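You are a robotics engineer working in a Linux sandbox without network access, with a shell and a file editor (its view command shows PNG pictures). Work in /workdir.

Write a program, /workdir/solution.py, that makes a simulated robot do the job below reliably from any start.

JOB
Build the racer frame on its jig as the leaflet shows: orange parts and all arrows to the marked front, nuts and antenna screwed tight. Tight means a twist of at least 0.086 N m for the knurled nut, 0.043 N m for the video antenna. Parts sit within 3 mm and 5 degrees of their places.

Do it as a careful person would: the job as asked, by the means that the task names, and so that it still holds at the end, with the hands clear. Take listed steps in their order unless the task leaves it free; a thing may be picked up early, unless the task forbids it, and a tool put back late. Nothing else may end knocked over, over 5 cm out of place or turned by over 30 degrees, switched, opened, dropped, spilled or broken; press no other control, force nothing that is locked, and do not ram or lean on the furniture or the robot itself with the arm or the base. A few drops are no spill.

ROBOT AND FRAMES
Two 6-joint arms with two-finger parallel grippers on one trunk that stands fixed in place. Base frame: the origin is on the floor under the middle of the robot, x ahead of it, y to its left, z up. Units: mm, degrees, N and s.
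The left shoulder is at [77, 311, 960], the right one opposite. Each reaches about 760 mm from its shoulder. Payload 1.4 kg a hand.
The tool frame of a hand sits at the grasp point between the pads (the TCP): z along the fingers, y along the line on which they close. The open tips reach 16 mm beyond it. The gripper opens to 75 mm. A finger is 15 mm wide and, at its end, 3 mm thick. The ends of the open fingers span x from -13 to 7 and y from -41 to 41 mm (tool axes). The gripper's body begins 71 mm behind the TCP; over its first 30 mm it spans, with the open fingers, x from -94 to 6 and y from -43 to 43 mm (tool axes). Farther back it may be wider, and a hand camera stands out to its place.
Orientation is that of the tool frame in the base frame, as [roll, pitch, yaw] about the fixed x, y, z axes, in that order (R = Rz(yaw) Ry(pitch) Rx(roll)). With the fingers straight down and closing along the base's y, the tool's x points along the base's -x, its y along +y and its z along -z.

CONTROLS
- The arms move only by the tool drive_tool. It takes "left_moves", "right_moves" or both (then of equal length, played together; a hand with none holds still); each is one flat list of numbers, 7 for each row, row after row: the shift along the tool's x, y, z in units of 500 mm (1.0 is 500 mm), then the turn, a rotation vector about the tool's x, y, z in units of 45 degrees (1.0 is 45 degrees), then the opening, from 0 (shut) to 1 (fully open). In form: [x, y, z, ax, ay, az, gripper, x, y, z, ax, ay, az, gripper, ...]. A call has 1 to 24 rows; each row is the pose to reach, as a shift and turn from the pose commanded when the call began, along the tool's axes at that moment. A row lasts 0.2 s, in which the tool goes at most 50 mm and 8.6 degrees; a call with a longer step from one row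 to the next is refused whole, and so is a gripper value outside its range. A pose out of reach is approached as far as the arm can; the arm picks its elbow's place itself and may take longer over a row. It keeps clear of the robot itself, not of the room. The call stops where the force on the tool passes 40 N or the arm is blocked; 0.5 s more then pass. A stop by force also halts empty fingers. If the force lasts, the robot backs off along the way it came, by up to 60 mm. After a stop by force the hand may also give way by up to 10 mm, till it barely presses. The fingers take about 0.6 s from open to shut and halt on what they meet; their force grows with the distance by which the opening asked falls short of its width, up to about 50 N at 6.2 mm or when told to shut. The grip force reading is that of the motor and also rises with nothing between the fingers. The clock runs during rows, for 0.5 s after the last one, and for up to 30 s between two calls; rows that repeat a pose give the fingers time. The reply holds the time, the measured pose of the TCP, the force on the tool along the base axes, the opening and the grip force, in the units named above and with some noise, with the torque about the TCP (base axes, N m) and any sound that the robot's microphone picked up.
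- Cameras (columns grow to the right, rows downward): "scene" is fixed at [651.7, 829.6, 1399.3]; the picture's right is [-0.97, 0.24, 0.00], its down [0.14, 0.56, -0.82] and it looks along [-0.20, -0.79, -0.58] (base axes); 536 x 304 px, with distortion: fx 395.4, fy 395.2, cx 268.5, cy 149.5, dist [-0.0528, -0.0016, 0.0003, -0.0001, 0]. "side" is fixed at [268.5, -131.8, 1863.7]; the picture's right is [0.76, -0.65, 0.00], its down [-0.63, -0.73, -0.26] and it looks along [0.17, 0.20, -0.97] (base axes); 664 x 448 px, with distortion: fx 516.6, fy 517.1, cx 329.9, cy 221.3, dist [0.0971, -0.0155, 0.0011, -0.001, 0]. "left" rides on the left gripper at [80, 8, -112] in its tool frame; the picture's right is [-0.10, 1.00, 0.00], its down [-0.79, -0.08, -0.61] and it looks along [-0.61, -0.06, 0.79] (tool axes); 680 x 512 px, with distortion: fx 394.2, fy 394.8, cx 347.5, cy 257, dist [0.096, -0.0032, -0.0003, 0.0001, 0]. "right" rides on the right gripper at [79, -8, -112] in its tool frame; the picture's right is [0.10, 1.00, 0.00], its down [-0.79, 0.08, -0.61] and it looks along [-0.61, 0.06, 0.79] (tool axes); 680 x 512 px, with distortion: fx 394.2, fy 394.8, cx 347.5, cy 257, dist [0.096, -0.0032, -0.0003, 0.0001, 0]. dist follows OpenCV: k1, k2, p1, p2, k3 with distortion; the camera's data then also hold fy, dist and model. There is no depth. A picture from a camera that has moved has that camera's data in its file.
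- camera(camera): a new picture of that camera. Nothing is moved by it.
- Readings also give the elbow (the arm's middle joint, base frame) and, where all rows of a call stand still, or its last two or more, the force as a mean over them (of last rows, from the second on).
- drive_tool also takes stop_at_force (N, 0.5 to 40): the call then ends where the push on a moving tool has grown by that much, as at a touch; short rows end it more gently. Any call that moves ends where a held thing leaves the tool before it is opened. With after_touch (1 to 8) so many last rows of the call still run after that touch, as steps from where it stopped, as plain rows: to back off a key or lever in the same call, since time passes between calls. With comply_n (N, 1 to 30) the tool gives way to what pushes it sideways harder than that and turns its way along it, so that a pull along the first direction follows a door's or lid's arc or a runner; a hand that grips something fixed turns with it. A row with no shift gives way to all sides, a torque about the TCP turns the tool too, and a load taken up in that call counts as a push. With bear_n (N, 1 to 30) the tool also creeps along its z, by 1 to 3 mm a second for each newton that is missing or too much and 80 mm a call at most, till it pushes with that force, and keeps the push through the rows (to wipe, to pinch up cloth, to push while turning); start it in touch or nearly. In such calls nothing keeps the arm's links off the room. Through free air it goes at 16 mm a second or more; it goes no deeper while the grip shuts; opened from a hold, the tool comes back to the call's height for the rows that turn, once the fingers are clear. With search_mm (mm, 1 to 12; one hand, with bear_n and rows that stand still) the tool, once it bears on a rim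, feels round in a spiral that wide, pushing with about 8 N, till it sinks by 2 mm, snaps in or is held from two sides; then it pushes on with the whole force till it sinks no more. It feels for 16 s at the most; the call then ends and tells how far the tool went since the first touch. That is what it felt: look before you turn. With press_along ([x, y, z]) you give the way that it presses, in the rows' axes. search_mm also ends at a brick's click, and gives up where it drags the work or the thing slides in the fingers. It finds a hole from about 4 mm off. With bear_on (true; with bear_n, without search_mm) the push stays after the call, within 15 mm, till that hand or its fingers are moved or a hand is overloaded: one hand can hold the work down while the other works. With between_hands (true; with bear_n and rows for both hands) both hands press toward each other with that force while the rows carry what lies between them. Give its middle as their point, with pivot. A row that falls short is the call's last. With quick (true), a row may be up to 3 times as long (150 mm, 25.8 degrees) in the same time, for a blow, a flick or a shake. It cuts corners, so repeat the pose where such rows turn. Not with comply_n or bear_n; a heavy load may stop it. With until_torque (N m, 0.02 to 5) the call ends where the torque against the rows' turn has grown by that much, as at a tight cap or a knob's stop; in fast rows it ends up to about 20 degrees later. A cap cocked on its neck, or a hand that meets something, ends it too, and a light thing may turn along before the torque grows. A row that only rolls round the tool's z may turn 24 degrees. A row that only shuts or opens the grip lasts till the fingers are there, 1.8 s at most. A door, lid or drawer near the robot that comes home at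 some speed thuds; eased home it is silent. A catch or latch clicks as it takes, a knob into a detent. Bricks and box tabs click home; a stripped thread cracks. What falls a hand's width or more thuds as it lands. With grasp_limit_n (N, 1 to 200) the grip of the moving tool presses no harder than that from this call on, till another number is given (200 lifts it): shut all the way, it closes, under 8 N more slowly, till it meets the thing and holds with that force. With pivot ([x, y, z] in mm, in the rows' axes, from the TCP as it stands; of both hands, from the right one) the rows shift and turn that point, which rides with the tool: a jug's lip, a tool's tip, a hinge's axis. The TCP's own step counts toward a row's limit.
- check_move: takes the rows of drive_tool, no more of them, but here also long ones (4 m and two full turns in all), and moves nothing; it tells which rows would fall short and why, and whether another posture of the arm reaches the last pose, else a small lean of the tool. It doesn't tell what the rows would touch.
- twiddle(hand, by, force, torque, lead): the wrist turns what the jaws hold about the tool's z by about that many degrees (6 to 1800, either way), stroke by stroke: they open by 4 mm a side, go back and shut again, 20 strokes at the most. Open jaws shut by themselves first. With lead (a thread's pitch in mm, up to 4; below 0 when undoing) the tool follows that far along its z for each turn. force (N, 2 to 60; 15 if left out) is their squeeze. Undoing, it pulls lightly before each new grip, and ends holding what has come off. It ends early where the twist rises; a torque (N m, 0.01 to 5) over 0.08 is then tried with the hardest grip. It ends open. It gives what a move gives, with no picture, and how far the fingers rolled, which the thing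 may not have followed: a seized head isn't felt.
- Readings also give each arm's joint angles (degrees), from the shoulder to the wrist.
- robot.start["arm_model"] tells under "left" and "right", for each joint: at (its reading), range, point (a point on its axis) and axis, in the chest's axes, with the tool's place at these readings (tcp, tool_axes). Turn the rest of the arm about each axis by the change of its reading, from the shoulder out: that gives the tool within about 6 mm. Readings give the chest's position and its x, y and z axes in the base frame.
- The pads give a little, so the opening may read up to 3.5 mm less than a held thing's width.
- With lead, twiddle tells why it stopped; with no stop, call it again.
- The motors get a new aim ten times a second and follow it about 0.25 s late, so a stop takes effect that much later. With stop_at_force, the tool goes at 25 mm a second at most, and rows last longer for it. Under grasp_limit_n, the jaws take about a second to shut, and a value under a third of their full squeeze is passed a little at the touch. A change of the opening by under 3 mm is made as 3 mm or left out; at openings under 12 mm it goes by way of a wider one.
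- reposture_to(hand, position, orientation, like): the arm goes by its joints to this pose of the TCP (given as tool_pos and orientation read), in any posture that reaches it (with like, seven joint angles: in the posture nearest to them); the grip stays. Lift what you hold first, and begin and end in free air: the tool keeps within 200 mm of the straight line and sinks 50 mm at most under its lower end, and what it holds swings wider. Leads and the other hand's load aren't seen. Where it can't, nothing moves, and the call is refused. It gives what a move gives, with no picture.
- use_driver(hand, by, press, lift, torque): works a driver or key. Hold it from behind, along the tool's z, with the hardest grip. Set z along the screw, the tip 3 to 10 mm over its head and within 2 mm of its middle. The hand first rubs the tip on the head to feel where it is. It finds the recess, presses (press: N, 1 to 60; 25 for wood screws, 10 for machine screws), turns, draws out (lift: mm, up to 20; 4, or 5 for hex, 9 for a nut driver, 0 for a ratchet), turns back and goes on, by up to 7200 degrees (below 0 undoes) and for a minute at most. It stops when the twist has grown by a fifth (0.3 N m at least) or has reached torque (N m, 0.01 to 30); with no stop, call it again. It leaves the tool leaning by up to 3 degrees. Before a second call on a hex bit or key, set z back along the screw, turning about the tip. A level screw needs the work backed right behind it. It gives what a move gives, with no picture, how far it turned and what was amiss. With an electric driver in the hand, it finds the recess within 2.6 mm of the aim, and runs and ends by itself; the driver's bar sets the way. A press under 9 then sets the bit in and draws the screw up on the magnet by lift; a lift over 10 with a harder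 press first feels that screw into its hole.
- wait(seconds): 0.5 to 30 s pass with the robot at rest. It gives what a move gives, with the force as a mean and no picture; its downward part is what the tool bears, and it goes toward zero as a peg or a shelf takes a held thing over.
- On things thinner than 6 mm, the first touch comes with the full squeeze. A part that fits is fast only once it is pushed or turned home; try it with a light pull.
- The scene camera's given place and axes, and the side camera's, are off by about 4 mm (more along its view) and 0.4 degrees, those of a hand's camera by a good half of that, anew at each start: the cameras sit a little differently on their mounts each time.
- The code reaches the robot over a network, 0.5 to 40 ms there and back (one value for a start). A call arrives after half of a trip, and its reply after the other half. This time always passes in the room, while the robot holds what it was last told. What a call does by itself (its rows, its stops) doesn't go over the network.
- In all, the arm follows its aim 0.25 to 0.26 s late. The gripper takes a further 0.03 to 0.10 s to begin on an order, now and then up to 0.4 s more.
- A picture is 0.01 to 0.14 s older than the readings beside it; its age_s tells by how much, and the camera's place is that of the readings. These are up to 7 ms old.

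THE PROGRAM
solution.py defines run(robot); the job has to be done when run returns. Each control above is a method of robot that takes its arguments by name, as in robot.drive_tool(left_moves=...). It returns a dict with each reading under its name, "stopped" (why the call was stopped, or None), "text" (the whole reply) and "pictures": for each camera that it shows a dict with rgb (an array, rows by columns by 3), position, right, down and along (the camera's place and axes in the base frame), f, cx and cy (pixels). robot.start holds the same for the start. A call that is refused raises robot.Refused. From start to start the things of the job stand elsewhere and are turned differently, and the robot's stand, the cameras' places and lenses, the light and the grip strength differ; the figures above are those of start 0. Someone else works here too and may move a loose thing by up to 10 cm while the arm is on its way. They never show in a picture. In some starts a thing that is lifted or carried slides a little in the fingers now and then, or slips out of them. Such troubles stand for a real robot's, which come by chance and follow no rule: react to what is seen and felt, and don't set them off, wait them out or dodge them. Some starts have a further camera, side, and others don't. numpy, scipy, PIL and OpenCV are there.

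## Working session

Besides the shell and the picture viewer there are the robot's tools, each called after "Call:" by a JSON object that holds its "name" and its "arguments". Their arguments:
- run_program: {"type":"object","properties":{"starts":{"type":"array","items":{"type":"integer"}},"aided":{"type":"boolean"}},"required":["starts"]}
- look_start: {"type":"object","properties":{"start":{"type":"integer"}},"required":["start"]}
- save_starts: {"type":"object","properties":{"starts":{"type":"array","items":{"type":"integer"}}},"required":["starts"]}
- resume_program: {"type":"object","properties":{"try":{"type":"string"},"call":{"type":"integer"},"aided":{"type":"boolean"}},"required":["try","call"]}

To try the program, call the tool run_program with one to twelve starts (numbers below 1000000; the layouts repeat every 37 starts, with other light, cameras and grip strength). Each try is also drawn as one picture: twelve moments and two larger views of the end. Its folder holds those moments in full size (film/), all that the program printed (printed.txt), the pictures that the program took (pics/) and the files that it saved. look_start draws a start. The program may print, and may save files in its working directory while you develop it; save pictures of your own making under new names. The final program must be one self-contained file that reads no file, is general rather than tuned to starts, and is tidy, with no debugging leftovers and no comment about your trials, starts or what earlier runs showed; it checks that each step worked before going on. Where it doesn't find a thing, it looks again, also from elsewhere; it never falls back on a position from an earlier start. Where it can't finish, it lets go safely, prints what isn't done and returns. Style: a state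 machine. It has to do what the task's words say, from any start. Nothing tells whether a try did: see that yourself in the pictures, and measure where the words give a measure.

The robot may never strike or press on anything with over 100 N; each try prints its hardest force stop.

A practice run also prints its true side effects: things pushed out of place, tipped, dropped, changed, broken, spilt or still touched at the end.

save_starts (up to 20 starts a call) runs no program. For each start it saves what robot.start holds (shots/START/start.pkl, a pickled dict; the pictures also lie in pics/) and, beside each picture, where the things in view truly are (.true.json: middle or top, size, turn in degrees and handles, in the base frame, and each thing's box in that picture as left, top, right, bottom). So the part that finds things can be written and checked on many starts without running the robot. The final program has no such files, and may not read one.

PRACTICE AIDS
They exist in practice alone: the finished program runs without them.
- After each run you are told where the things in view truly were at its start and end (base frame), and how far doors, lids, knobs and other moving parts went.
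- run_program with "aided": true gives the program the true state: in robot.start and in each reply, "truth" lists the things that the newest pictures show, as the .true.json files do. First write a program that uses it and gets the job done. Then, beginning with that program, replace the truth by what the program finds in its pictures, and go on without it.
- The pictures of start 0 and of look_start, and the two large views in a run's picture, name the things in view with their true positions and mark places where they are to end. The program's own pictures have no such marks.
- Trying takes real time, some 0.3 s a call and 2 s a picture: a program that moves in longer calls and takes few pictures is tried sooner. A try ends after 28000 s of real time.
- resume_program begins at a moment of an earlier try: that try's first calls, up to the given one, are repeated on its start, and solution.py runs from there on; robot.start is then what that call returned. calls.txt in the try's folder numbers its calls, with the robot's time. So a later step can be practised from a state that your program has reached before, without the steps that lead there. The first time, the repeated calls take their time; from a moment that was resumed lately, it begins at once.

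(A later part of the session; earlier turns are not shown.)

```bash
cd /workdir; sed -n 1150,1720p solution.py
```

```text
        guess = Guess(jaws, inv(self.rig), carry(self.mount_cov, self.rig))
        view.sight(guess, [])
        fit = view.locate(guess, [], 2500, 3)
        if fit.share > 0.55:
            self.mount = inv(fit.T)
            self.mount_cov = None if fit.share > 0.75 else self.mount_cov

    def rows(self, aims):
        """The numbers that drive_tool and check_move take for some poses (as read)."""
        steps = [twist(inv(self.aim) @ aim) for aim in aims]
        return {self.hand + "_moves": [float(v) for step in steps for v in (*step[:3] / 500, *step[3:] / DEG / 45, self.grip)]}

    def drive(self, aims, grip=None, **options):
        """Plays poses (as read) row by row. Tells whether the arm got through unstopped."""
        self.grip = self.grip if grip is None else float(np.clip(grip / OPEN, 0, 1))
        for first in range(0, len(aims), 24):
            part = aims[first:first + 24]
            reply = self.call("drive_tool", **self.rows(part), **options)
            self.aim = part[-1]
            self.stop = reply["stopped"] or ""
            if self.stop or "out of reach" in reply["text"] or norm(self.read[:3, 3] - self.aim[:3, 3]) > 40:
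                self.aim, self.trim = self.read, np.zeros(6)
                return False
        return True

    def meets_other(self, tools, others=()):
        """Whether the robot would hold back this arm on a way, or then the other on a way of its own."""
        ours = [self.reading(T) for T in thin(np.array(tools), 14)]
        theirs = [self.other.reading(T) for T in others]
        try:
            reply = self.robot.check_move(**self.rows(ours + ours[-1:] * len(theirs)),
                                          **self.other.rows([self.other.aim] * len(ours) + theirs))
        except self.robot.Refused:
            return True
        return "other arm" in reply["text"]

    def move(self, tools, grip=None, mm=40, degrees=7.5, wait=0, hold=0, **options):
        """Goes through true poses, with the trim that makes up for the joints' drag."""
        aims = [self.aim] * wait
        for tool in tools:
            aim = self.reading(pose(tool[:3, 3] + self.trim[:3], rotation(self.trim[3:]) @ tool[:3, :3]))
            aims += between(aims[-1] if aims else self.aim, aim, mm, degrees)
        return self.drive(aims + aims[-1:] * hold, grip, **options)

    def miss(self, tool):
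        """The shift and turn (world axes) that are left to a true pose."""
        now = self.tool
        return np.concatenate([tool[:3, 3] - now[:3, 3], rotvec(tool[:3, :3] @ now[:3, :3].T)])

    def retrim(self, gain=0.7):
        """Takes a share of the hand's present lag behind its aim into the trim."""
        most = np.array([8, 8, 16, 3 * DEG, 3 * DEG, 3 * DEG])
        self.trim = np.clip(self.trim + gain * (self.miss(self.true(self.aim)) - self.trim), -most, most)

    def trim_for_descent(self):
        """Sets the trim for a short way down, on which the joints' drag leaves the hand high and a little far out."""
        self.retrim(1)
        outward = unit((self.tool[:3, 3] - self.stand[:3, 3]) * [1, 1, 0])
        across = self.trim[:3] * [1, 1, 0] - outward * (self.trim[:3] @ outward)
        self.trim = 0.78 * self.trim + np.r_[0.15 * across - 0.6 * outward - 1.8 * UP, 0, 0, 0]

    def off(self, tool, points):
        """How far the worst of some points of the tool is off sideways, and their mean height."""
        off = apply(self.tool, points) - apply(tool, points)
        return np.linalg.norm(off[:, :2], axis=1).max(), off[:, 2].mean()

    def settle(self, tool, across=1.0, along=1.0, tries=6, points=np.zeros((1, 3)), grip=None):
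        """Nudges the tool till some points of it are that near their places, across and along z."""
        for _ in range(tries):
            if not self.move([tool], grip, mm=6, degrees=2, hold=1):
                raise Trouble("the hand ran into something")
            sideways, height = self.off(tool, points)
            if sideways < across and abs(height) < along:
                return True
            self.retrim(np.array([0.7, 0.7, 0.7 * (abs(height) > along / 2), 0.6, 0.6, 0.6]))
        return False

    def jaws(self, opening, rows=3, **options):
        self.drive([self.aim] * rows, opening, **options)


# ---------------------------------------------------------------- what can be done with each kind

Thread = collections.namedtuple("Thread", "length degrees depth spin squeeze torque")


class Kind:
    """A kind of part: how it looks, how it can lie and how it can be held.

    rests lists the directions (own frame) that may point down, the usual ones first.
    A contact is (middle, directions of the approach about z, width, depths of the tips, cost),
    and may add the fingers' leans and a roll about x for a part on its side.
    holes lists (x, y, z of the hole's lower end). twin is the turn about z that changes nothing.
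    A thread has its length in mm and in degrees, the tips' depth while turning, the squeeze that
    spins it, and the squeeze and torque that tighten it.
    """

    def __init__(self, name, shape, colour, patch, rests, contacts, holes, usual=1, twin=360, thread=None):
        self.name, self.shape, self.colour, self.patch = name, shape, colour, patch
        self.twin, self.usual, self.thread, self.rival = twin, usual, thread, None
        self.holes = np.array(holes, float)
        self.cloud = shape.cloud()
        self.middle = (self.cloud.min(0) + self.cloud.max(0)) / 2
        self.radius = np.linalg.norm(self.cloud - self.middle, axis=1).max()
        self.anchor = shape.spots[shape.spots[:, 6] == colour, :3].mean(0)
        self.rests = [self.resting(unit(down)) for down in rests]
        self.twins = np.array([turn(z=yaw) for yaw in range(0, 360, twin or 15)])
        rows = [row for contact in contacts for row in self.holds(*contact)]
        self.grasps, self.widths, self.touches, self.costs = (np.array(column) for column in zip(*rows))

    def resting(self, down):
        axis = np.cross(down, -UP)
        axis = unit(axis) if norm(axis) > 1e-6 else np.array([1.0, 0, 0])
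        T = pose(R=rotation(axis * math.acos(-down[2])))
        return shift(z=-apply(T, self.cloud)[:, 2].min()) @ T

    def holds(self, middle, yaws, width, depths, cost, tilts=range(-30, 61, 6), roll=0):
        for yaw, tilt, (rank, depth) in itertools.product(yaws, tilts, enumerate(depths)):
            slope = np.clip(tilt, 0, 90) * DEG
            d = depth / (math.cos(slope) + math.sin(slope)) if depth < 9 else depth - 2 * math.sin(2 * slope)
            G = pose(middle) @ turn(x=roll) @ hand_pose((0, 0, 0), yaw, tilt) @ shift(min(d, 7) - 6, 0, d - 16)
            if hand_distance(apply(inv(G), self.cloud), width + 2).min() > -0.2:
                yield G, width, middle, cost + 0.4 * rank


def all_kinds():
    around, steep = range(0, 360, 15), range(-96, 133, 6)
    down = (0, 0, -1)
    outer, inner = [(*(c * OUTER), 0) for c in CORNERS], [(*(c * INNER), 0) for c in CORNERS]
    sleeves = [(0, OUTER, 7), (0, -OUTER, 7)]
    by_sleeve = [contact for y in (OUTER, -OUTER) for contact in (
        ((0, y, 23), around[::2], 10.7, (8,), 3), ((0, y, 19), around[::2], 10.7, (9,), 3, (-108, -90, -72, 72, 90, 108)))]
    waist = [((x, 0, 1), (0,), 42, (5.5, 3.5, 1.3), abs(x) / 10) for x in (0, 4, -4)]
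    kinds = {}
    for colour, name in ((ORANGE, "orange"), (BLUE, "blue")):
        kinds[name] = Kind(
            name + " motor arm", motor_shape(colour), colour, 24, [down] + [(-0.09, y, z) for z in (-0.03, 0.5) for y in (1, -1)],
            [((0, 0, 15), around, 27.6, (6.5,), 1.0), ((-40, 0, 2.5), (0, 180), 12.4, (6, 1.3), 0.0),
             ((0, 0, 15), (75, 90, 105, 255, 270, 285), 27.6, (6.5,), 1.5, range(66, 139, 6)),
             ((0, 0, 15), (75, 90, 105, 255, 270, 285), 27.6, (6.5,), 1.5, range(-90, -35, 6))]
            + [((x, 0, width / 2), (0, 180), width, (4,), cost, range(-30, 61, 6), roll)
               for x, width, cost in ((-42, 7.8, 1.5), (-66, 5, 6)) for roll in (90, -90)],
            [((x - 80) * math.sqrt(2), 0, 0) for x in (OUTER, INNER)])
    kinds["clamp"] = Kind("arm clamp", clamp_shape(), GREY, 30, [down], waist, outer + inner, twin=180)
    kinds["top"] = Kind("top plate", top_shape(), GREY, 30, [down], waist, outer, twin=180)
    for key, name, shape, colour, width in (("speed", "speed controller", speed_shape(), GREEN, 40),
                                            ("flight", "flight controller", flight_shape(), RED, 38)):
        kinds[key] = Kind(name, shape, colour, 18, [down],
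                          [((0, 0, 4), range(0, 360, 90), width, (5, 2.8), 0)], inner)
    kinds["cage"] = Kind(
        "camera cage", cage_shape(), ORANGE, 24, [down, (-1, 0, 0), (-0.45, 1, 0), (-0.45, -1, 0), (0, 0, 1)],
        [((x, 0, 22), (0, 180), 28, (10, 6), abs(x + 28) / 10, steep) for x in (-28, -32)] + by_sleeve, sleeves)
    kinds["tail"] = Kind(
        "tail mount", tail_shape(), BLUE, 20, [down, (1, 0, 0), (0.45, 1, 0), (0.45, -1, 0), (0, 0, 1)],
        [((x, 0, 21), (0, 180), 27.6, (10, 6), abs(x - 29) / 10, steep) for x in (29, 34)]
        + [((29, 0, 22), (90, 270), 25.6, (9,), 0.3)] + by_sleeve, sleeves, usual=4)
    kinds["nut"] = Kind("knurled nut", nut_shape(), PURPLE, 8, [down, (1, 0, 0)],
                        [((0, 0, 6.5), (0,), 15, (4.8, 3.3), 0, steep)], [(0, 0, 0)], twin=0,
                        thread=Thread(4.3, 2160, 3.0, 30, 42, 0.17))
    kinds["antenna"] = Kind("video antenna", antenna_shape(), RED, 9, [down, (1, 0, -0.05)],
                            [((0, 0, 45), (0,), 16.6, (6, 4), 0, steep)], [(0, 0, 0)], usual=2, twin=0,
                            thread=Thread(2.2, 1080, 5, 22, 30, 0.11))
    for a, b in (("orange", "blue"), ("clamp", "top")):
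        kinds[a].rival, kinds[b].rival = kinds[b], kinds[a]
    return kinds


class Thing(Estimate):
    """One part. T is its pose in the world, or in the tool's frame while it is held.

    goal is its seat on the frame once it is put there; turned counts its degrees down a thread.
    """

    def __init__(self, kind):
        self.kind = kind
        self.T = self.last = self.goal = self.holder = self.width = None
        self.near, self.turned = 1e9, 0.0

    @property
    def lying(self):
        return self.T is not None and self.holder is None

    @property
    def place(self):
        return self.holder.tool @ self.T if self.holder else self.T

    def set(self, T, cov):
        self.T = T
        self.forget(0.0)
        self.loosen(cov)

    def correct(self, step):
        if self.T is not None:
            self.T = self.T @ untwist(step)

    def lose(self):
        if self.T is not None:
            self.last = apply(self.place, self.kind.middle)
        if self.holder:
            self.holder.held = None
        self.T = self.holder = self.goal = None
        self.near = 1e9


# ---------------------------------------------------------------- the bench as it is known

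MAT_LEVEL = -11.0
SEEN_WELL, SEEN_BADLY = 0.55, 0.36


def on_board(points, margin=0.0):
    x, y = np.asarray(points)[..., 0], np.asarray(points)[..., 1]
    return (np.abs(x + 30) < 150 + margin) & (np.abs(y) < 340 + margin)


def ground(points, margin=0.0):
    return np.where(on_board(points, margin), 0.0, MAT_LEVEL)


def support(points, margin=0.0):
    """The level of the highest fixed top under any of some points."""
    x, y = points[:, 0], points[:, 1]
    tops = [top for x0, x1, middle, top in RAILS
            if ((x > x0 - margin) & (x < x1 + margin) & (np.abs(y - middle) < 4 + margin)).any()]
    return max(tops, default=ground(points, margin).max())


def doubt_about(T, point, mm, degrees):
    """Covariance in T's own frame of shifts and turns along the world's axes about its point."""
    return carry(spread(np.array(mm), np.array(degrees)), inv(T) @ pose(apply(T, point)))


def find_board(robot):
    """The board's pose in the base frame, from the fixed cameras."""
    shape = Shape()
    shape.add(board_shape(), np.eye(4))
    shape.add(base_shape(), np.eye(4))
    shape.edges = np.vstack([shape.edges[shape.edges[:, 2] < 0.1], shape.edges[shape.edges[:, 2] > 0.1][::6]])
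    shape.spots = np.vstack([shape.spots[shape.spots[:, 6] >= MAT], shape.spots[shape.spots[:, 6] < MAT][::5]])
    best = None
    for name in ("scene", "side"):
        if name not in robot.start["pictures"]:
            continue
        view = View(robot.start["pictures"][name])
        guess = Guess(shape, inv(view.given) @ shift(520, 0, 740), spread(np.array([80, 100, 10]), np.array([0.3, 0.3, 3])))
        view.sight(guess, [])
        guess = view.locate(guess, [], 8000, 4)
        if best is None or guess.quality > best[0]:
            best = guess.quality, view.given @ guess.T
    return best[1]


class World:
    """The board, the parts and the two arms: one Kalman filter, fed by the hands' pictures."""

    def __init__(self, robot):
        self.robot = robot
        self.board, self.slab = board_shape(), Shape()
        self.slab.slab(oblong(-140, SLAB_FRONT + 5, -740, 740), SLAB_BOTTOM, SLAB_TOP + 5)
        self.kinds = all_kinds()
        counts = dict(orange=2, blue=2, nut=4)
        self.things = [Thing(kind) for key, kind in self.kinds.items() for _ in range(counts.get(key, 1))]
        self.frame = Thing(Kind("bottom plate", base_shape(), GREY, 30, [], [((0, 0, 99), (0,), 1, (1,), 0)], [(0, 0, 19)]))
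        leaflet = [(145 + 0.7 * z, y, z - 11) for y in range(-270, 271, 15) for z in range(0, 271, 15)]
        tray = [(x, y, 15) for x in range(135, 270, 15) for y in range(240, 390, 15)]
        rim = [(-180, y, 0) for y in range(-340, 341, 3)] + [(x, y, 0) for x in range(-180, 121, 3) for y in (-340, 340)]
        self.fixtures = np.vstack([self.board.cloud(self.board.solids[1:]), leaflet, tray, rim])
        place = find_board(robot)
        self.arms = left, right = [Arm(robot, hand, place) for hand in ("left", "right")]
        left.other, right.other = right, left
        self.estimates = [left, right, self.frame] + self.things
        ends = np.cumsum([estimate.SIZE for estimate in self.estimates])
        self.cov = np.zeros((ends[-1], ends[-1]))
        for estimate, end in zip(self.estimates, ends):
            estimate.join(self.cov, end - estimate.SIZE)
        self.frame.T, self.frame.goal = np.eye(4), np.eye(4)
        self.built, self.kept_clear = [self.frame], None
        self.disturb()

    def lying(self):
        return [thing for thing in [self.frame] + self.things if thing.lying]

    def missing(self):
        return [thing for thing in self.things if thing.T is None]

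    def mounted(self):
        return [thing for thing in self.lying() if thing.goal is not None]

    def build_in(self, thing):
        """From now on a seated thing goes where the frame goes."""
        thing.goal = blend(thing.goal, inv(self.frame.T) @ thing.T, 0.7)
        self.built.append(thing)

    def tie(self):
        """Puts the built-in things on their seats, with no more doubt than their play on the pins."""
        for thing in self.built[1:]:
            A = adjoint(inv(thing.goal))
            thing.T = self.frame.T @ thing.goal
            self.cov[thing.at] = A @ self.cov[self.frame.at]
            self.cov[:, thing.at] = self.cov[:, self.frame.at] @ A.T
            thing.loosen(self.play(thing))

    @staticmethod
    def play(thing):
        return carry(spread(0.35, np.array([0.5, 0.5, 1.0])), pose(thing.kind.holes.mean(0)))

    def frame_share(self, fits):
        """How well the fits show the frame with all that is built on it; a glimpse counts neither for nor against."""
        shown = [fits[thing] for thing in self.built if thing in fits]
        return np.average([SEEN_WELL] + [g.share for g in shown], weights=[128] + [len(g.edges) for g in shown])

    def on_pins(self, thing):
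        """Whether a thing's holes are where its seat has them; a threaded thing may stand on its thread's top."""
        thread = thing.kind.thread
        off = apply(inv(self.frame.T) @ thing.T, thing.kind.holes) - apply(thing.goal, thing.kind.holes)
        return np.linalg.norm(off[:, :2], axis=1).max() < 2.2 and off[:, 2].max() < (thread.length + 2.2 if thread else 1.5)

    def disturb(self, tilt=0.15):
        """Allows for what a touch may have done to the frame and the parts on it."""
        H = np.zeros((len(self.cov), 6))
        for thing in self.mounted():
            H[thing.at] = adjoint(inv(thing.T) @ shift(z=19))
            thing.loosen(doubt_about(thing.T, thing.kind.middle, [0.2, 0.2, 0.1], [0.2, 0.2, 0.4]) * (thing is not self.frame))
        self.cov += H @ spread(np.array([0.4, 0.4, 0.1 + 0.25 * tilt]), np.array([tilt, 0.4 * tilt, 0.3])) @ H.T

    def obstacles(self, but=()):
        return np.vstack([self.fixtures] + [apply(t.T, t.kind.cloud) for t in self.lying() if t not in but])

    def placed(self, thing):
        """The pose of a thing (None: of the board) in the world, and how all the errors move it."""
        H = np.zeros((6, len(self.cov)))
        if thing is None:
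            return np.eye(4), H
        H[:, thing.at] = np.eye(6)
        if not thing.holder:
            return thing.T, H
        tool, J = thing.holder.model(thing.holder.read)
        H[:, thing.holder.at] = adjoint(inv(thing.T)) @ J
        return tool @ thing.T, H

    def expected(self, arm, thing):
        """The same in the frame of an arm's camera."""
        T, H = self.placed(thing)
        tool, J = arm.model(arm.read)
        H[:, arm.at] -= adjoint(inv(T) @ tool) @ J
        return inv(tool @ arm.mount) @ T, H

    def look(self, *arms, wanted=None):
        """Takes a picture with each of some arms and learns from them. Gives each thing's best fit."""
        views = [arm.picture() for arm in arms]
        for arm in self.arms:
            arm.age()
        for thing in self.things:
            if thing.T is not None:
                thing.loosen(doubt_about(thing.T, thing.kind.middle, [0.1, 0.1, 0.1], [0.1, 0.1, 0.1]) * (4 if thing.holder else 1))
        self.tie()
        fits = {}
        for arm, view in zip(arms, views):
            for thing, guess in self.study(arm, view, wanted).items():
                if len(guess.edges) > 11 and guess.share > getattr(fits.get(thing), "share", 0):
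                    fits[thing] = guess
        return fits

    def study(self, arm, view, wanted):
        """Fits the board and all things to one picture."""
        T, H = self.expected(arm, None)
        board = Guess(self.board, T, H @ self.cov @ H.T)
        other = arm.other
        own = arm.finger_bodies(inv(arm.mount)) + [(self.slab, T @ arm.stand)]
        view.fingers = own + other.finger_bodies(T @ other.tool)
        balls = other.balls(other.tool[None], other.opening)[0, :-4]
        view.balls = np.column_stack([apply(T, balls[:, :3]), balls[:, 3]])
        places = {thing: self.placed(thing) for thing in [self.frame] + self.things if thing.T is not None}
        guesses = {thing: Guess(thing.kind.shape, T @ P, thing.cov if thing is arm.held else H @ self.cov @ H.T)
                   for thing, (P, H) in places.items() if view.within(apply(T @ P, thing.kind.middle), -150)}
        free = {thing: guess for thing, guess in guesses.items() if thing is not arm.held}

        def bodies(but=None):
            return [(g.shape, g.T) for g in (board, *guesses.values()) if g is not but]

        def sight_all():
            for g in (board, *guesses.values()):
                view.sight(g, bodies(g))

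        sight_all()
        if not self.place_camera(arm, view, board, [g for thing, g in free.items() if thing.lying]):
            if np.trace(board.doubt[3:, 3:]) > (1.0 * DEG) ** 2:
                return {}
        for thing, guess in free.items():
            guess.T = guess.prior = board.T @ places[thing][0]
        view.fingers = own + other.finger_bodies(board.T @ other.tool)
        if np.abs(np.subtract(*(view.project(apply(B, arm.tool[:3, 3] * [1, 1, 0])) for B in (board.T, T)))).max() > 5:
            sight_all()
        board.prior, board.doubt = board.T, board.cov
        view.refine(board, (1.2, 0.8))
        if self.frame in guesses and self.follow_frame(view, guesses, carry(board.doubt, inv(self.frame.T))) > 1.5:
            sight_all()
        for thing, guess in guesses.items():
            slack = carry(board.doubt, inv(places[thing][0])) * (thing in free)
            if thing not in self.built:
                guesses[thing] = self.follow(view, thing, guess, slack, bodies(guess), thing is wanted or bool(thing.holder))
            elif self.frame in guesses:
                view.refine(guess, (1.5, 1.2, 0.8))
        gone = [thing for thing, g in guesses.items() if self.gone(thing, g, thing is wanted)
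                or thing is wanted and thing.goal is None and not thing.holder and g.exposed > 0.6
                and self.mistaken(view, thing.kind, g, bodies(g))]
        shown = {thing: g for thing, g in {None: board, **guesses}.items()
                 if g.evidence and g.share > SEEN_BADLY and len(g.edges) > 11 and thing not in gone}
        self.learn(arm, view, shown)
        board.T, H = self.expected(arm, None)
        board.cov = H @ self.cov @ H.T
        for thing in gone:
            del guesses[thing]
            thing.lose()
        for thing in sorted(self.missing(), key=lambda t: t is not wanted):
            guess = self.find(view, board, thing, bodies(), thing is wanted)
            if guess:
                guesses[thing] = guess
        return guesses

    def learn(self, arm, view, fits):
        """The filter's update with the fits in one picture."""
        if not fits:
            return
        informations, pulls = zip(*(view.testimony(guess) for guess in fits.values()))
        information, total = block_diag(*informations), np.zeros(len(self.cov))
        for _ in range(3):
            poses, H = zip(*(self.expected(arm, thing) for thing in fits))
            H = np.vstack(H)
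            away = np.concatenate([twist(inv(T) @ guess.T) for T, guess in zip(poses, fits.values())])
            gain = self.cov @ H.T @ np.linalg.inv(np.eye(len(H)) + information @ H @ self.cov @ H.T)
            step = gain @ (np.concatenate(pulls) + information @ (away + H @ total)) - total
            total = total + step
            for estimate in self.estimates:
                estimate.correct(step[estimate.at])
        cov = self.cov - gain @ information @ H @ self.cov
        self.cov[:] = (cov + cov.T) / 2
        for thing, guess in fits.items():
            if thing:
                thing.near = min(thing.near, norm(apply(guess.T, thing.kind.middle)))

    @staticmethod
    def place_camera(arm, view, board, guesses):
        """Searches the camera's pose with all that lies on the board as one rigid thing."""
        scene = board.joined(guesses)
        if len(scene.edges) < 30:
            return False
        turns = math.sqrt(np.trace(board.doubt[3:, 3:])) / DEG
        fit = None
        for widen in (1, 0.2, 2.5):
            other = view.locate(scene, None, int(np.clip(4000 * turns ** 1.5, 500, 16000)), 3, 1.6 * widen * board.doubt)
            fit = other if fit is None or other.share > fit.share else fit
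            if fit.share > 0.62:
                break
        if fit.share < 0.45:
            other = view.locate(scene, None, 12000, 3, board.doubt + carry(arm.ASTRAY, inv(arm.mount @ board.T)))
            if other.share > max(fit.share + 0.12, 0.5):
                fit = other
                arm.loosen(block_diag(np.zeros((24, 24)), arm.ASTRAY))
        if fit.share < (0.5 if turns > 1 else 0.36):
            return False
        board.T, board.cov = fit.T, 3 * fit.cov
        return True

    def follow_frame(self, view, guesses, slack):
        """Brings the guesses of the frame and of all on it onto the picture, as one. Tells by how far."""
        frame = guesses[self.frame]
        whole = frame.joined([guesses[thing] for thing in self.built[1:] if thing in guesses])
        fit = self.follow(view, self.frame, whole, slack, None, True)
        step = fit.T @ inv(frame.T)
        for thing in set(self.mounted()) & set(guesses):
            guess = guesses[thing]
            guess.T = guess.prior = step @ guess.T
            if thing in self.built:
                guess.doubt = 3 * carry(fit.cov, inv(thing.goal)) + self.play(thing)
        return norm(fit.T[:3, 3] - whole.T[:3, 3]) + angle_between(fit.T, whole.T)

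    @staticmethod
    def follow(view, thing, guess, slack, bodies, matters):
        """Brings a guess onto its thing, searching wider if it matters and isn't there."""
        cov = guess.doubt + slack + carry(spread(0.2, 0.2), pose(thing.kind.middle))
        fit = view.locate(guess, None, 300 if matters else 120, 2 if matters else 1, 2 * cov)
        if fit.share < (0.6 if matters else SEEN_BADLY) and len(guess.edges) > 25:
            wide = carry(spread(3, 6), pose(guess.edges[:, :3].mean(0)))
            other = view.locate(guess, bodies, 3000, 3, cov + wide)
            if other.share > max(fit.share + 0.1, SEEN_WELL) and len(other.edges) > 0.6 * len(fit.edges):
                thing.loosen(wide)
                return other
        return fit

    def mistaken(self, view, kind, guess, bodies):
        """Whether a kind that looks much like this one, and is still loose, explains more of the place."""
        if len(guess.edges) < 25 or not any(t.kind is kind.rival and t.goal is None for t in self.things):
            return False
        fits = [Guess(k.shape, guess.T, spread(0.5, 0.5)) for k in (kind, kind.rival)]
        for fit in fits:
            view.sight(fit, bodies)
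            view.refine(fit, (1.2, 0.8))
        by_colour = 0.5 * (kind.colour != kind.rival.colour)
        own, rival = ((fit.share - 0.3) * len(fit.edges) / len(guess.edges) + by_colour * fit.tint for fit in fits)
        return rival > own + 0.02

    @staticmethod
    def gone(thing, guess, wanted):
        if thing.holder or thing.goal is not None or len(guess.edges) < 25:
            return False
        if wanted:
            maybe_tipped = thing.kind.radius < 10 and guess.exposed > 0.7 and guess.share < 0.74
            return maybe_tipped or guess.exposed > 0.3 and guess.quality < 0.65
        return guess.exposed > 0.7 and guess.share < SEEN_BADLY and guess.quality < 0.5

    def find(self, view, board, thing, bodies, thorough):
        """Looks all over a picture for a thing whose place isn't known."""
        kind = thing.kind
        best = None
        for rests in (kind.rests[:1], kind.rests[1:kind.usual], kind.rests[kind.usual:] if thorough else []):
            for T in self.candidates(view, board, kind, rests, bodies):
                guess = self.fit_resting(view, board, kind, T, bodies)
                if guess and (best is None or guess.quality > best.quality):
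                    best = guess
            if best and best.quality > 0.95 and kind.twin:
                break
        if best is None or best.share < SEEN_WELL or best.quality < 0.8:
            return None
        T = inv(board.T) @ best.T
        thing.set(T, 3 * best.cov + carry(board.cov, inv(T)) + carry(spread(0.3, 0.3), pose(kind.middle)))
        thing.near = norm(apply(best.T, kind.middle))
        return best

    def candidates(self, view, board, kind, rests, bodies):
        """The few poses that best match patches of the kind's colour which nothing explains."""
        eye = inv(board.T)

        def on_level(pixel, z):
            ray = eye[:3, :3] @ view.rays(pixel)[0]
            return eye[:3, 3] + ray * (z - eye[2, 3]) / min(ray[2], -1e-3)

        scale = view.focal[0] / min(400, norm(on_level(view.centre * [1, 0.5], 0) - eye[:3, 3]))
        taken = [apply(t.T, t.kind.cloud[::7]) for t in self.lying() if kind.colour in t.kind.shape.spots[:, 6]]
        taken = cKDTree(np.vstack(taken + [self.fixtures[:1]])[:, :2])
        found = []
        for pixel in view.peaks(kind.colour, kind.patch * scale, 30) if rests else ():
            point = on_level(pixel, kind.anchor[2])
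            seen = apply(board.T, point[None])
            if (not on_board(point, 110) or point[0] > 150 or norm(seen) > 520 or taken.query(point[:2])[0] < 5
                    or not view.uncovered(seen, [body for body in bodies if body[0] is not self.board][-1:])[0]):
                continue
            reach = view.focal[0] / norm(seen) * max(3, 0.95 * kind.patch)
            blur = 2 if reach < 9 else 4
            steps = np.arange(-reach, reach + 1, 0.8 * blur)
            shifts = np.array(list(itertools.product(steps - steps.mean(), repeat=2)))
            for rest in rests:
                anchor = apply(rest, kind.anchor)
                z = support(point + level(circle(kind.radius / 2, 16), 0)) + anchor[2]
                upright = lean(rest) < 1
                for yaw in range(0, max(1, kind.twin) if upright else 360, 6 if kind.radius > 45 else 10):
                    lie = turn(z=yaw) @ pose(-anchor) @ rest
                    scores = view.sweep(kind.shape, board.T @ pose(on_level(pixel, z)) @ lie, shifts, blur)
                    found.append((scores.max(), pose(on_level(pixel + shifts[scores.argmax()], z)) @ lie))
        chosen = []
        for score, T in sorted(found, key=lambda f: -f[0]):
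            if len(chosen) < 3 and score > max(0.75, 0.85 * max(f[0] for f in found)) and all(
                    norm(apply(T, kind.middle) - apply(C, kind.middle)) > 8 or angle_between(T, C) > 25 for C in chosen):
                chosen.append(T)
        return chosen

    def fit_resting(self, view, board, kind, T, bodies):
        """Fits a thing near T: flat on a known level if that agrees, else perched anyhow."""
        def fitted(T, mm, degrees, count):
            guess = Guess(kind.shape, board.T @ T, doubt_about(T, kind.middle, mm, degrees))
            view.sight(guess, bodies)
```

```bash
cd /workdir; sed -n 1720,2220p solution.py
```

```text
            view.sight(guess, bodies)
            return view.locate(guess, bodies, count, 2)

        def on_level(T, z):
            eye, middle = inv(board.T)[:3, 3], apply(T, kind.middle)
            rise = z - apply(T, kind.cloud)[:, 2].min()
            return pose((middle - eye) * rise / (middle - eye)[2]) @ T

        best = fitted(T, [3, 3, 3], [0.3, 0.3, 4], 500)
        if best.exposed < 0.55:
            return None
        rough = inv(board.T) @ best.T
        middle = apply(rough, kind.middle)
        lies = [(z, on_level(rough, z)) for z in (MAT_LEVEL, 0, 7, 8)]
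        lies = [T for z, T in lies if z in (support(apply(T, kind.cloud), m) for m in (-3, 1))]
        if best.share > SEEN_BADLY and lies:
            best = max((fitted(T, [1, 1, 0.3], [0.3, 0.3, 1.5], 100) for T in lies), key=lambda g: g.quality)
        if best.share < 0.7 and kind.radius > 10:
            perched = fitted(T, [4, 4, 5], [11, 11, 8], 4000)
            if perched.share > best.share + 0.07:
                best = perched
        if self.mistaken(view, kind, best, bodies):
            return None
        cloud = apply(inv(board.T) @ best.T, kind.cloud[::3])
        others = [t for t in self.lying() if norm(apply(t.T, t.kind.middle) - middle) < t.kind.radius + kind.radius]
        overlap = max((np.mean(cKDTree(apply(t.T, t.kind.cloud)).query(cloud)[0] < 3) for t in others), default=0)
        return best if best.exposed > 0.55 and len(best.edges) > 20 and overlap < 0.25 else None


# ---------------------------------------------------------------- planning

OUTER_TIP, INNER_TIP, STUD = 62.5, 49.5, np.array([32.93, 0, 38.5])
REGRASP_COST = 5.0
ARMS_APART = 50


def raised(T, mm):
    return shift(z=mm) @ T


def hand_clearance(tool, opening, obstacles, rises=(0,)):
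    """The hand's least distance from the obstacles, at each of some heights over a pose."""
    local = apply(inv(tool), obstacles)
    up, out = tool[2, :3], []
    middle = local - up * np.mean(rises)
    reach = np.abs(up) * np.ptp(rises) + 22
    local = local[(np.abs(middle[:, 0]) < 100 + reach[0]) & (np.abs(middle[:, 1]) < 68 + reach[1])
                  & (middle[:, 2] < 16 + reach[2])]
    for rise in rises:
        out.append(hand_distance(local - up * rise, opening).min(initial=22))
    return np.array(out)


def pin_tips(thing, seat):
    """For each hole of a thing the tip of its pin, and how far over its seat it meets that."""
    holes = apply(seat, thing.kind.holes)
    far = np.abs(holes[:, :2]).max(1)
    tips = np.where(far > 45, 20 + STUD[2], np.where(far > 21, OUTER_TIP, INNER_TIP))
    return np.column_stack([holes[:, :2], tips]), tips - holes[:, 2]


def entry_height(thing, seat):
    """How far over its seat a thing meets its first and its last pin."""
    heights = pin_tips(thing, seat)[1]
    return heights.max(), heights.min()


class Station:
    """One place where a thing may lie, and what each arm and grasp would cost there."""

    def __init__(self, thing, T, arms, grasps, widths, obstacles, slack, seat=False, extra=0.0):
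        self.thing, self.T, self.arms, self.widths, self.seat = thing, T, arms, widths, seat
        self.obstacles, self.extra, self.details = obstacles, extra, {}
        self.poses = T @ thing.kind.twins
        self.tools = tools = self.poses[:, None] @ grasps
        taken = np.arange(len(grasps)) >= len(thing.kind.grasps)
        self.slack = 1.0 * taken + slack
        top = entry_height(thing, T)[0] + 5 if seat else 10
        slant = np.degrees(np.arccos(np.clip(-tools[..., 2, 2], -1, 1)))
        cost = (np.maximum(slant - 15, 0) / 30) ** 2 + 1.5 * np.maximum(tools[..., 2, 0], 0)
        cost = cost + seat * (0.5 * np.maximum(slant - 44, 0) + 12 * np.maximum(tools[..., 2, 0] - 0.15, 0))
        corners = np.array([hand_corners(w + 8) for w in widths])
        corners = np.einsum("knij,ncj->knci", tools[..., :3, :3], corners) + tools[..., None, :3, 3]
        over = corners[..., 2] - ground(corners, 3)
        tips, rest = over[..., [0, 1, 6, 7]].min(-1), over[..., [2, 3, 4, 5, 8, 9, 10, 11]].min(-1)
        lift = np.clip(np.maximum(0.5 - tips, 8.5 - rest), 0, 9) * taken * (not seat)
        cost = cost + np.where((tips + lift < -0.9) | (rest + lift < 8), np.inf, 1.2 * np.maximum(1.5 - tips - lift, 0) ** 2)
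        cost = cost + 6 * np.abs(tools[..., 2, 1]) + 0.5 * lift
        self.cost = np.array([cost] * len(arms))
        self.release = thing.kind.thread.length if thing.kind.thread else 0.0
        for i, arm in enumerate(arms):
            room = np.inf
            for height in (0, top):
                q, left = arm.joints(shift(z=height) @ tools)
                room = np.minimum(room, np.minimum(left, 0.7 * (arm.elbow_room(q) - 5) + taken * 3))
            self.cost[i] += np.where(room < 1.5, np.inf, 4 * np.exp(-np.maximum(room, 0) / 7))
            if seat and thing.kind.thread:
                self.cost[i] += sum(0.8 * np.roll(room < 1.5, k, 0) for k in range(1, 7))

    def check(self, arm, twin, grasp):
        """Tests one hold for collisions, once. Tells whether that had been done before."""
        if (twin, grasp) in self.details:
            return True
        tool, width = self.tools[twin, grasp], self.widths[grasp]
        slack = self.slack[grasp]
        if self.seat:
            first, last = entry_height(self.thing, self.T)
            rises = self.release + np.r_[0, np.arange(1.5, first + 14, 2.5)]
            gaps = np.minimum(*(hand_clearance(tool, w, self.obstacles, rises) for w in (width, width + 5)))
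            gaps = np.minimum.accumulate(gaps[::-1])[::-1] + slack
            costs = np.where((gaps > 0.8) & (rises <= max(self.release, last - 5)), 0.2 * rises + 5 / np.maximum(gaps, 0.1) ** 1.5, np.inf)
            cost, detail = costs.min(), rises[costs.argmin()]
        else:
            around = np.vstack([self.obstacles, apply(self.poses[twin], self.thing.kind.cloud)])
            openings = (width + 13, width + 7)
            gaps = [hand_clearance(tool, w, around, (0, 4, 9, 15, 23, 33)).min() for w in openings]
            gap = min(max(gaps), hand_clearance(tool, width, self.obstacles)[0] + 0.7) + slack
            cost, detail = 5 / gap ** 1.5 if gap > 0.8 else np.inf, openings[int(np.argmax(gaps))]
        self.details[twin, grasp] = detail
        self.cost[:, twin, grasp] += cost
        return False


class Move:
    """One carry: which arm takes the thing how, and where it brings it."""

    def __init__(self, cost, arm, grasp, source, target):
        self.cost, self.arm, self.grasp = cost, arm, grasp
        self.tool, self.opening = source
        self.station, twin = target
        self.thing = self.station.thing
        self.place, self.detail = self.station.poses[twin], self.station.details[twin, grasp]


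def free_places(world, thing, obstacles):
    """Poses on bare parts of the board where a thing could be put down for a new grasp."""
    kind = thing.kind
    taken = [obstacles[obstacles[:, 2] > 0.5, :2], circle(40, 20), circle(75, 40), circle(105, 60) * [1, 0.9]]
    if world.kept_clear is not None:
        taken += [circle(r, 60, world.kept_clear) for r in (15, 30, 45, 60, 75)]
    taken = np.vstack(taken)
    cell, corner = 2.0, np.array([-200.0, -360.0])
    free = on_board(np.stack(np.meshgrid(np.arange(170) * cell + corner[0], np.arange(360) * cell + corner[1],
                                         indexing="ij"), -1), 4).astype(np.uint8)
    i = ((taken - corner) / cell).round().astype(int)
    i = i[((i >= 0) & (i < free.shape)).all(1)]
    free[i[:, 0], i[:, 1]] = 0
    room = cv2.distanceTransform(cv2.erode(free, np.ones((2, 2), np.uint8)), cv2.DIST_L2, 5) * cell
    grid = np.array(list(itertools.product(range(-160, 101, 10), range(-320, 321, 10))), float)
    now = thing.holder.tool @ thing.T if thing.holder else thing.T
    hubs = np.array([apply(now, kind.middle)[:2], (-120, 135), (0, 135), (-120, -140), (-120, -250), (-140, 0)])
    rests = [rest for i, rest in enumerate(kind.rests) if i == 0 or norm(rest[2, :3] - now[2, :3]) < 0.5
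             or i < kind.usual and lean(now) > 45 or not kind.twin and lean(now) > 45]
    for rest in rests:
        for yaw in range(0, max(1, kind.twin) if lean(rest) < 1 else 360, 15):
            lie = turn(z=yaw) @ pose(-apply(rest, kind.middle) * [1, 1, 0]) @ rest
            i = ((grid[:, None] + apply(lie, thin(kind.cloud, 70))[:, :2] - corner) / cell).round().astype(int)
            gaps = room[np.clip(i[..., 0], 0, 169), np.clip(i[..., 1], 0, 359)].min(1)
            value = np.where(gaps < 7, 1e6, 8 * np.maximum(16 - gaps, 0))
            for k in {int(np.argmin(value + np.linalg.norm(grid - hub, axis=1))) for hub in hubs}:
                if gaps[k] >= 7:
                    yield shift(*grid[k]) @ lie, value[k] / 60 + (kind.colour == RED and not kind.twin and lean(rest) < 1)


def plan(world, thing, seat, shun=(), slack=0.0, without=()):
    """The first carry of the cheapest way to get a thing onto its seat (None: out of the way).

    Grasps like those in shun cost more; slack lets the hand come that much nearer to other things.
    """
    kind = thing.kind
    obstacles = world.obstacles(but=[thing, *without])
    arms, grasps, widths, costs = world.arms, kind.grasps, kind.widths, kind.costs
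    if thing.holder:
        grasps, widths, costs = np.concatenate([grasps, [inv(thing.T)]]), np.r_[widths, thing.width], np.r_[costs, 0]

    def station(T, **more):
        return Station(thing, T, arms, grasps, widths, obstacles, slack, **more)

    hold = np.full((2, len(grasps)), np.inf)
    if thing.holder:
        source = None
        hold[arms.index(thing.holder), -1] = 0
    else:
        source = station(thing.T)
        for i, arm in enumerate(arms):
            now = arm.tool
            if norm(now[:3, 3] - apply(thing.T, kind.middle)) < 130:
                source.cost[i] += 0.42 * np.linalg.norm(source.tools[..., :3, :3] - now[:3, :3], axis=(-1, -2)) - 0.8
            for tool in shun:
                source.cost[i] += 3 * (np.abs(source.tools[..., :3, :3] - tool[:3, :3]).max((-1, -2)) < 0.3)
    goals = [station(seat, seat=True)] if seat is not None else []
    move = cheapest(source, hold, [], goals, costs) if goals else None
    if move is None or move.cost > REGRASP_COST + 4:
        stops = [station(T, extra=extra) for T, extra in free_places(world, thing, obstacles)]
        move = cheapest(source, hold, stops, goals, costs) if goals else cheapest(source, hold, [], stops, costs)
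    return move


def cheapest(source, hold, stops, goals, costs):
    """Searches chains of up to four carries; collisions are tested only along the best one."""
    stations = stops + goals
    if not goals:
        return None
    table = np.array([s.cost.min(1) for s in stations])
    extras = np.array([s.extra for s in stations])
    for _ in range(2500):
        holds = [source.cost.min(1) + costs if source else hold]
        reached = []
        for _ in range(4 if stops else 1):
            total = (table + holds[-1]).reshape(len(table), -1)
            reached.append((total.min(1) + extras, total.argmin(1)))
            if stops:
                again = table[:len(stops)] + (reached[-1][0][:len(stops)] + REGRASP_COST)[:, None, None]
                holds.append(again.min(0) + costs)
                reached[-1] += (again.argmin(0),)
        ends = np.array([r[0][len(stops):] for r in reached])
        depth, goal = np.unravel_index(ends.argmin(), ends.shape)
        if not np.isfinite(ends.min()):
            return None
        at, tested = len(stops) + goal, True
        for layer in range(depth, -1, -1):
            arm, grasp = np.unravel_index(reached[layer][1][at], hold.shape)
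            target = stations[at]
            before = reached[layer - 1][2][arm, grasp] if layer else None
            twins = []
            for index, place in ((at, target), (before, stations[before] if layer else source)):
                if place:
                    twins.append(int(place.cost[arm, :, grasp].argmin()))
                    tested &= place.check(arm, twins[-1], grasp)
                    if index is not None:
                        table[index] = place.cost.min(1)
            at = before
        if tested:
            start = (source.tools[twins[1], grasp], source.details[twins[1], grasp]) if source else (None, None)
            return Move(ends.min(), target.arms[arm], grasp, start, (target, twins[0]))
    return None


def sweeps(arm, axis, grasp, opening, obstacles):
    """The runs of yaws, each clockwise, through which a hand can swing about an upright axis."""
    yaws = np.arange(180, -181, -5)
    tools = np.array([axis @ turn(z=yaw) @ grasp for yaw in yaws])
    q, room = arm.joints(np.array([tools, shift(z=5) @ tools]))
    free = ((room > 2.5) & (arm.elbow_room(q) > 9)).all(0)
    for i in np.flatnonzero(free):
        free[i] = (hand_clearance(tools[i], opening, obstacles)[0] > 1.2
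                   and apply(tools[i], hand_corners(opening))[:, 2].min() > 10)
    return [run for run in np.split(yaws[free], np.flatnonzero(np.diff(yaws[free]) < -5) + 1) if len(run)]


def strain(arm, axis, grasp, yaws):
    """Along a swing about an axis, the degrees summed up of whichever joint has the most to do; big joints count more."""
    q = arm.joints(np.array([axis @ turn(z=yaw) @ grasp for yaw in yaws]))[0]
    steps = np.abs(np.diff(q, axis=0)) / DEG * [2.4, 2.4, 2.4, 2.4, 1.2, 1]
    return np.r_[0, np.cumsum(np.maximum(steps.max(1), np.abs(np.diff(yaws))))]


def orbit(arm, axis, grasp, start, end, pace):
    """The poses of a swing about an axis, so paced that the soft joints keep up with it."""
    yaws = np.linspace(start, end, 25)
    sums = strain(arm, axis, grasp, yaws)
    return [axis @ turn(z=yaw) @ grasp for yaw in np.interp(eased(sums[-1], pace) * sums[-1], sums, yaws)]


def best_sweep(world, thing, opening):
    """The arm, grasp and yaws that turn a seated thing the fastest with the least lean."""
    kind, options = thing.kind, []
    axis, obstacles = pose((world.frame.T @ thing.goal)[:3, 3]), world.obstacles(but=[thing])
    obstacles = obstacles[np.linalg.norm(obstacles[:, :2] - axis[:2, 3], axis=1) < 260]
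    for tilt, arm in itertools.product(range(0, 73, 6), world.arms):
        mid_pad = shift(x=np.clip((tilt - 45) / 11, -2.5, 1.5))
        for hold in kind.holds(kind.touches[0], (0,), kind.widths[0], (kind.thread.depth,), 0, (tilt,)):
            grasp = mid_pad @ hold[0]
            for run in sweeps(arm, axis, grasp, opening, obstacles):
                sums = strain(arm, axis, grasp, run)
                options += [((run[a] - run[b]) / (sums[b] - sums[a] + 90) * (1 - tilt / 250), arm, grasp, run[a], run[b])
                            for a, b in itertools.combinations(range(len(run)), 2) if b - a > 5 and sums[b] - sums[a] < 265]
    if not options:
        raise Trouble(f"there is no room to turn the {kind.name}")
    return max(options, key=lambda option: option[0])[1:]


def within_reach(arm, tool):
    """The pose itself, or the nearest one toward (or away from) the shoulder that the arm reaches."""
    inward = unit((arm.stand[:3, 3] - tool[:3, 3]) * [1, 1, 0])
    ways = np.array([pose(inward * mm) @ tool for mm in sorted(range(-60, 200, 4), key=abs)])
    room = arm.joints(ways)[1]
    return ways[np.argmax(room > 0.5)] if room.max() > 0.5 else None


def eased(length, step):
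    """Shares of a way, slow at both ends, none longer than step."""
    count = max(1, math.ceil(1.45 * length / step))
    t = (np.arange(count) + 1) / count
    return 0.2 * t + 0.8 * (1 - np.cos(math.pi * t)) / 2


def straight(A, B, step=20):
    return [blend(A, B, t) for t in eased(max(norm(B[:3, 3] - A[:3, 3]), 4 * angle_between(A, B)), step)]


def swing(arm, A, B):
    """From A to B by the joints, but never lower than along a straight slope."""
    qa, qb = (backward(arm.reading(T))[0] for T in (A, B))
    length = max(norm(B[:3, 3] - A[:3, 3]) * 1.1, 5.6 * angle_between(A, B), 5 * np.abs(qb - qa).max() / DEG)
    path = []
    for t in eased(length, 42):
        T = arm.true(forward(qa + (qb - qa) * t)[0])
        higher = within_reach(arm, raised(T, max(0, A[2, 3] + (B[2, 3] - A[2, 3]) * t - T[2, 3])))
        path.append(T if higher is None else higher)
    return path[:-1] + [B]


def route(world, arm, goal, shy=True):
    """A way to a pose, as low as keeps the hand and its load clear (if shy, of the other arm too)."""
    start, obstacles = arm.tool, world.obstacles()
    tree = cKDTree(obstacles) if arm.held else None
    opening = max(arm.opening, arm.grip * OPEN)

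    def gap(T):
        points = apply(T, hand_corners(opening))
        least = hand_clearance(T, opening, obstacles)[0]
        if arm.held:
            load = apply(T @ arm.held.T, arm.held.kind.cloud[::4])
            points = np.vstack([points, load])
            least = min(least, tree.query(load, distance_upper_bound=22)[0].min())
        return min(least, (points[:, 2] - ground(points, 10)).min())

    best = None
    ends = min(gap(start), gap(goal), 8)
    apart = min(arm.spacing([start, goal], opening).min() - 5, ARMS_APART)
    top = max(start[2, 3], goal[2, 3])
    for height in (None, top, top + 15, top + 30, top + 50, top + 80, top + 120, top + 170):
        a, b = (T if height is None else within_reach(arm, raised(T, height - T[2, 3])) for T in (start, goal))
        if a is None or b is None:
            continue
        up, over, down = straight(start, a), swing(arm, a, b), straight(b, goal)
        need = 14 if norm(a[:3, 3] - b[:3, 3]) > 25 or angle_between(a, b) > 12 else ends - 1
        dense = [T for A, B in zip([a] + over, over) for T in between(A, B, 16, 7)]
        spare = min(min(gap(T) for T in dense) - need, min(gap(T) for T in up + down) - ends + 2,
                    (arm.spacing(up + dense + down, opening).min() - apart) * shy)
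        if best is None or spare > best[0]:
            best = spare, up * (a is not start) + over + down * (b is not goal)
        if spare >= 0:
            break
    return best[1]


def viewpoint(arm, target, distance):
    """A reachable pose from which the hand's camera sees a point, clear of the fingers."""
    ray = arm.mount[:3, 3] + distance * arm.mount[:3, :3] @ unit([0, -0.3, 1])
    bearing = math.degrees(math.atan2(*(np.asarray(target)[:2] - arm.stand[:2, 3])[::-1]))
    options = [(abs(tilt - 5) / 20 + abs(yaw) / 60, hand_pose(target, yaw, tilt) @ pose(-ray))
               for tilt in range(-20, 51, 5) for yaw in (0, bearing / 2, bearing)]
    room = arm.joints(np.array([T for _, T in options]))[1]
    value = np.array([cost for cost, _ in options]) + np.maximum(8 - room, 0)
    return options[value.argmin()][1] if room[value.argmin()] > 0 else None


def lookouts(world, arm, work, points):
    """Poses from which the idle arm's camera sees some points while the other hand works there, best first."""
    worker, target = arm.other, points.mean(0)
    rays = [mm * unit([u, v, 1]) for mm in (190, 240, 300, 370) for u in (-0.42, 0, 0.42) for v in (-0.33, -0.08)]
    turned = np.array([hand_pose(target, yaw, tilt) for yaw in range(-150, 151, 15) for tilt in range(0, 61, 10)])
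    tools = np.concatenate([[arm.tool]] + [turned @ pose(-apply(arm.mount, ray)) for ray in rays])
    room = arm.joints(tools)[1]
    tools, room = (a[(room > 1) & (tools[:, 2, 3] > 55) & ((tools @ arm.mount)[:, 2, 3] > 85)] for a in (tools, room))
    cameras = tools @ arm.mount
    sight = target - cameras[:, :3, 3]
    own = unit(target - (work[0] @ worker.mount)[:3, 3])
    apart = arm.spacing(tools, OPEN, np.array(work))
    cost = (np.linalg.norm(sight, axis=1) / 110 + 2.5 * (unit(sight) @ own) ** 2 + 12 * (unit(sight)[:, 2] + 0.55) ** 2
            + 1.5 * np.exp(-room / 6) + np.maximum(75 - apart, 0) / 25
            + np.minimum(np.linalg.norm(tools[:, :3, 3] - arm.tool[:3, 3], axis=1), 100) / 200)
    balls, obstacles = worker.balls(work[0][None], worker.opening)[0, :-4], world.obstacles()
    options = []
    for i in np.flatnonzero(apart > ARMS_APART)[np.argsort(cost[apart > ARMS_APART])][:150]:
        if len(options) > 8 and cost[i] > min(options)[0] + 0.5:
            break
        T = inv(cameras[i])
        seen = apply(T, points)
        fingers = worker.finger_bodies(T @ work[0]) + arm.finger_bodies(inv(arm.mount), OPEN)
        lost = (hidden(seen, fingers, 1) | behind_balls(seen, np.column_stack([apply(T, balls[:, :3]), balls[:, 3]]))
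                | (np.abs(seen[:, :2]) > seen[:, 2:] * [0.75, 0.55]).any(1))
        if hand_clearance(tools[i], OPEN, obstacles)[0] > 20:
            options.append((cost[i] + 5 * lost.mean(), i))
    return [tools[i] for _, i in sorted(options)]


# ---------------------------------------------------------------- skills

SQUEEZE = 25
BRISK = dict(mm=100, degrees=24.5, quick=True)


def fly(arm, path, grip=None):
    """Brings a hand along a way through free air."""
    if not arm.move(path, grip, hold=1):
        raise Trouble("the hand was stopped on its way")
    arm.retrim(0.25)


def step_aside(world, arm):
    """Draws a hand in free air straight back from the other arm, if that is near."""
    gaps, ways = arm.gaps([arm.tool], arm.opening)
    if gaps.min() < ARMS_APART:
        away = unit((np.exp(-gaps / 8)[..., None] * unit(ways)).sum((0, 1, 2)))
        goal = within_reach(arm, pose(30 * away) @ arm.tool)
        if goal is not None and min(hand_clearance(T, arm.opening, world.obstacles())[0] for T in (arm.tool, goal)) > 12:
            arm.move(straight(arm.tool, goal))


def park(world, arm):
    rest = hand_pose(apply(arm.stand, (200, 167 if arm.hand == "left" else -167, 15)), 0, 0)
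    if norm(arm.tool[:3, 3] - rest[:3, 3]) > 70:
        step_aside(world, arm)
        fly(arm, route(world, arm, rest))


def travel(world, arm, goal, grip=None):
    """Brings a hand to a pose, after sending the other one away if that is near its way."""
    path = route(world, arm, goal, False)
    way = path + [raised(goal, -40)]
    apart = arm.spacing(way, max(arm.opening, grip or 0)).min()
    if apart < ARMS_APART or apart < 2 * ARMS_APART and arm.meets_other(way):
        park(world, arm.other)
    fly(arm, path, grip)


def watch(world, arm, work, points):
    """Posts the idle arm where it sees some points while this one works in some poses."""
    idle = arm.other
    for post in lookouts(world, idle, work, points)[:12]:
        there = norm(post[:3, 3] - idle.tool[:3, 3]) < 1 and angle_between(post, idle.tool) < 1
        path = [post] if there else route(world, idle, post)
        nearer = pose(10 * unit((post[:3, 3] - work[0][:3, 3]) * [1, 1, 0]))
        if not idle.meets_other(path, [nearer @ T for T in work]):
            if not there:
                fly(idle, path, OPEN)
            return
    park(world, idle)
    raise Trouble("the other hand finds no place to watch from")


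def rise(arm, mm, grip=None):
    """Goes straight up, or as nearly so as the arm reaches."""
    start = arm.tool
    path = [within_reach(arm, T) for T in straight(start, raised(start, mm), 14)]
    return arm.move([T for T in path if T is not None] or [start], grip)


def moved(kind, A, B):
    """The farthest that any point of a thing lies apart in two poses."""
    points = kind.cloud[::9] if kind.twin else kind.cloud[::9] * [0, 0, 1]
    return np.linalg.norm(apply(A, points) - apply(B, points), axis=1).max()


def reach_for(world, move):
    """Brings the open fingers round a thing. Tells whether it still lay where it was planned for."""
    arm, thing, planned = move.arm, move.thing, move.thing.T
    grasp = inv(planned) @ move.tool
    hover = within_reach(arm, raised(move.tool, 40))
    travel(world, arm, hover, move.opening)
    for height in (40, 14, 0):
        if height < 40:
            arm.settle(raised(thing.T @ grasp, height), 1.0 if height == 0 else 2, 0.8 if height == 0 else 3)
        world.look(arm, wanted=thing)
        if not thing.lying or moved(thing.kind, thing.T, planned) > (3 if height else 5):
            rise(arm, 40 - height)
            return False
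    sideways, height = arm.off(thing.T @ grasp, np.zeros((1, 3)))
    if sideways > 1.3 or abs(height) > 1.1:
        arm.settle(thing.T @ grasp, 1.0, 0.8)
    return True


def grip(world, move):
    """Shuts the fingers on a thing and lifts it a little."""
    arm, thing, width = move.arm, move.thing, move.thing.kind.widths[move.grasp]
    arm.jaws(0, 5, grasp_limit_n=SQUEEZE)
    if not max(width - 5, 1.2) < arm.opening < width + 2.5:
        arm.jaws(width + 10)
        raise Trouble(f"the {thing.kind.name} is not rightly between the fingers")
    cloud = apply(inv(world.frame.T) @ thing.T, thing.kind.cloud)
    among_pins = cloud[np.abs(cloud[:, :2]).max(1) < OUTER + 4, 2]
    T = inv(arm.tool) @ thing.T
    thing.set(T, carry(spread(1.0, 1.5), pose(thing.kind.middle)) + carry(spread(0, np.array([0, 3, 0])), inv(T) @ shift(z=12)))
    thing.holder, thing.width, thing.goal, arm.held = arm, width, None, thing
    rise(arm, max(25, OUTER_TIP + 8 - among_pins.min(initial=OUTER_TIP)))
    world.look(arm)
    check_hold(arm)


def slipped(arm):
    return arm.held is not None and arm.opening < max(arm.held.width - 6, 1.2)


def check_hold(arm):
    if slipped(arm):
        raise Trouble(f"the {arm.held.kind.name} has slipped out")
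```

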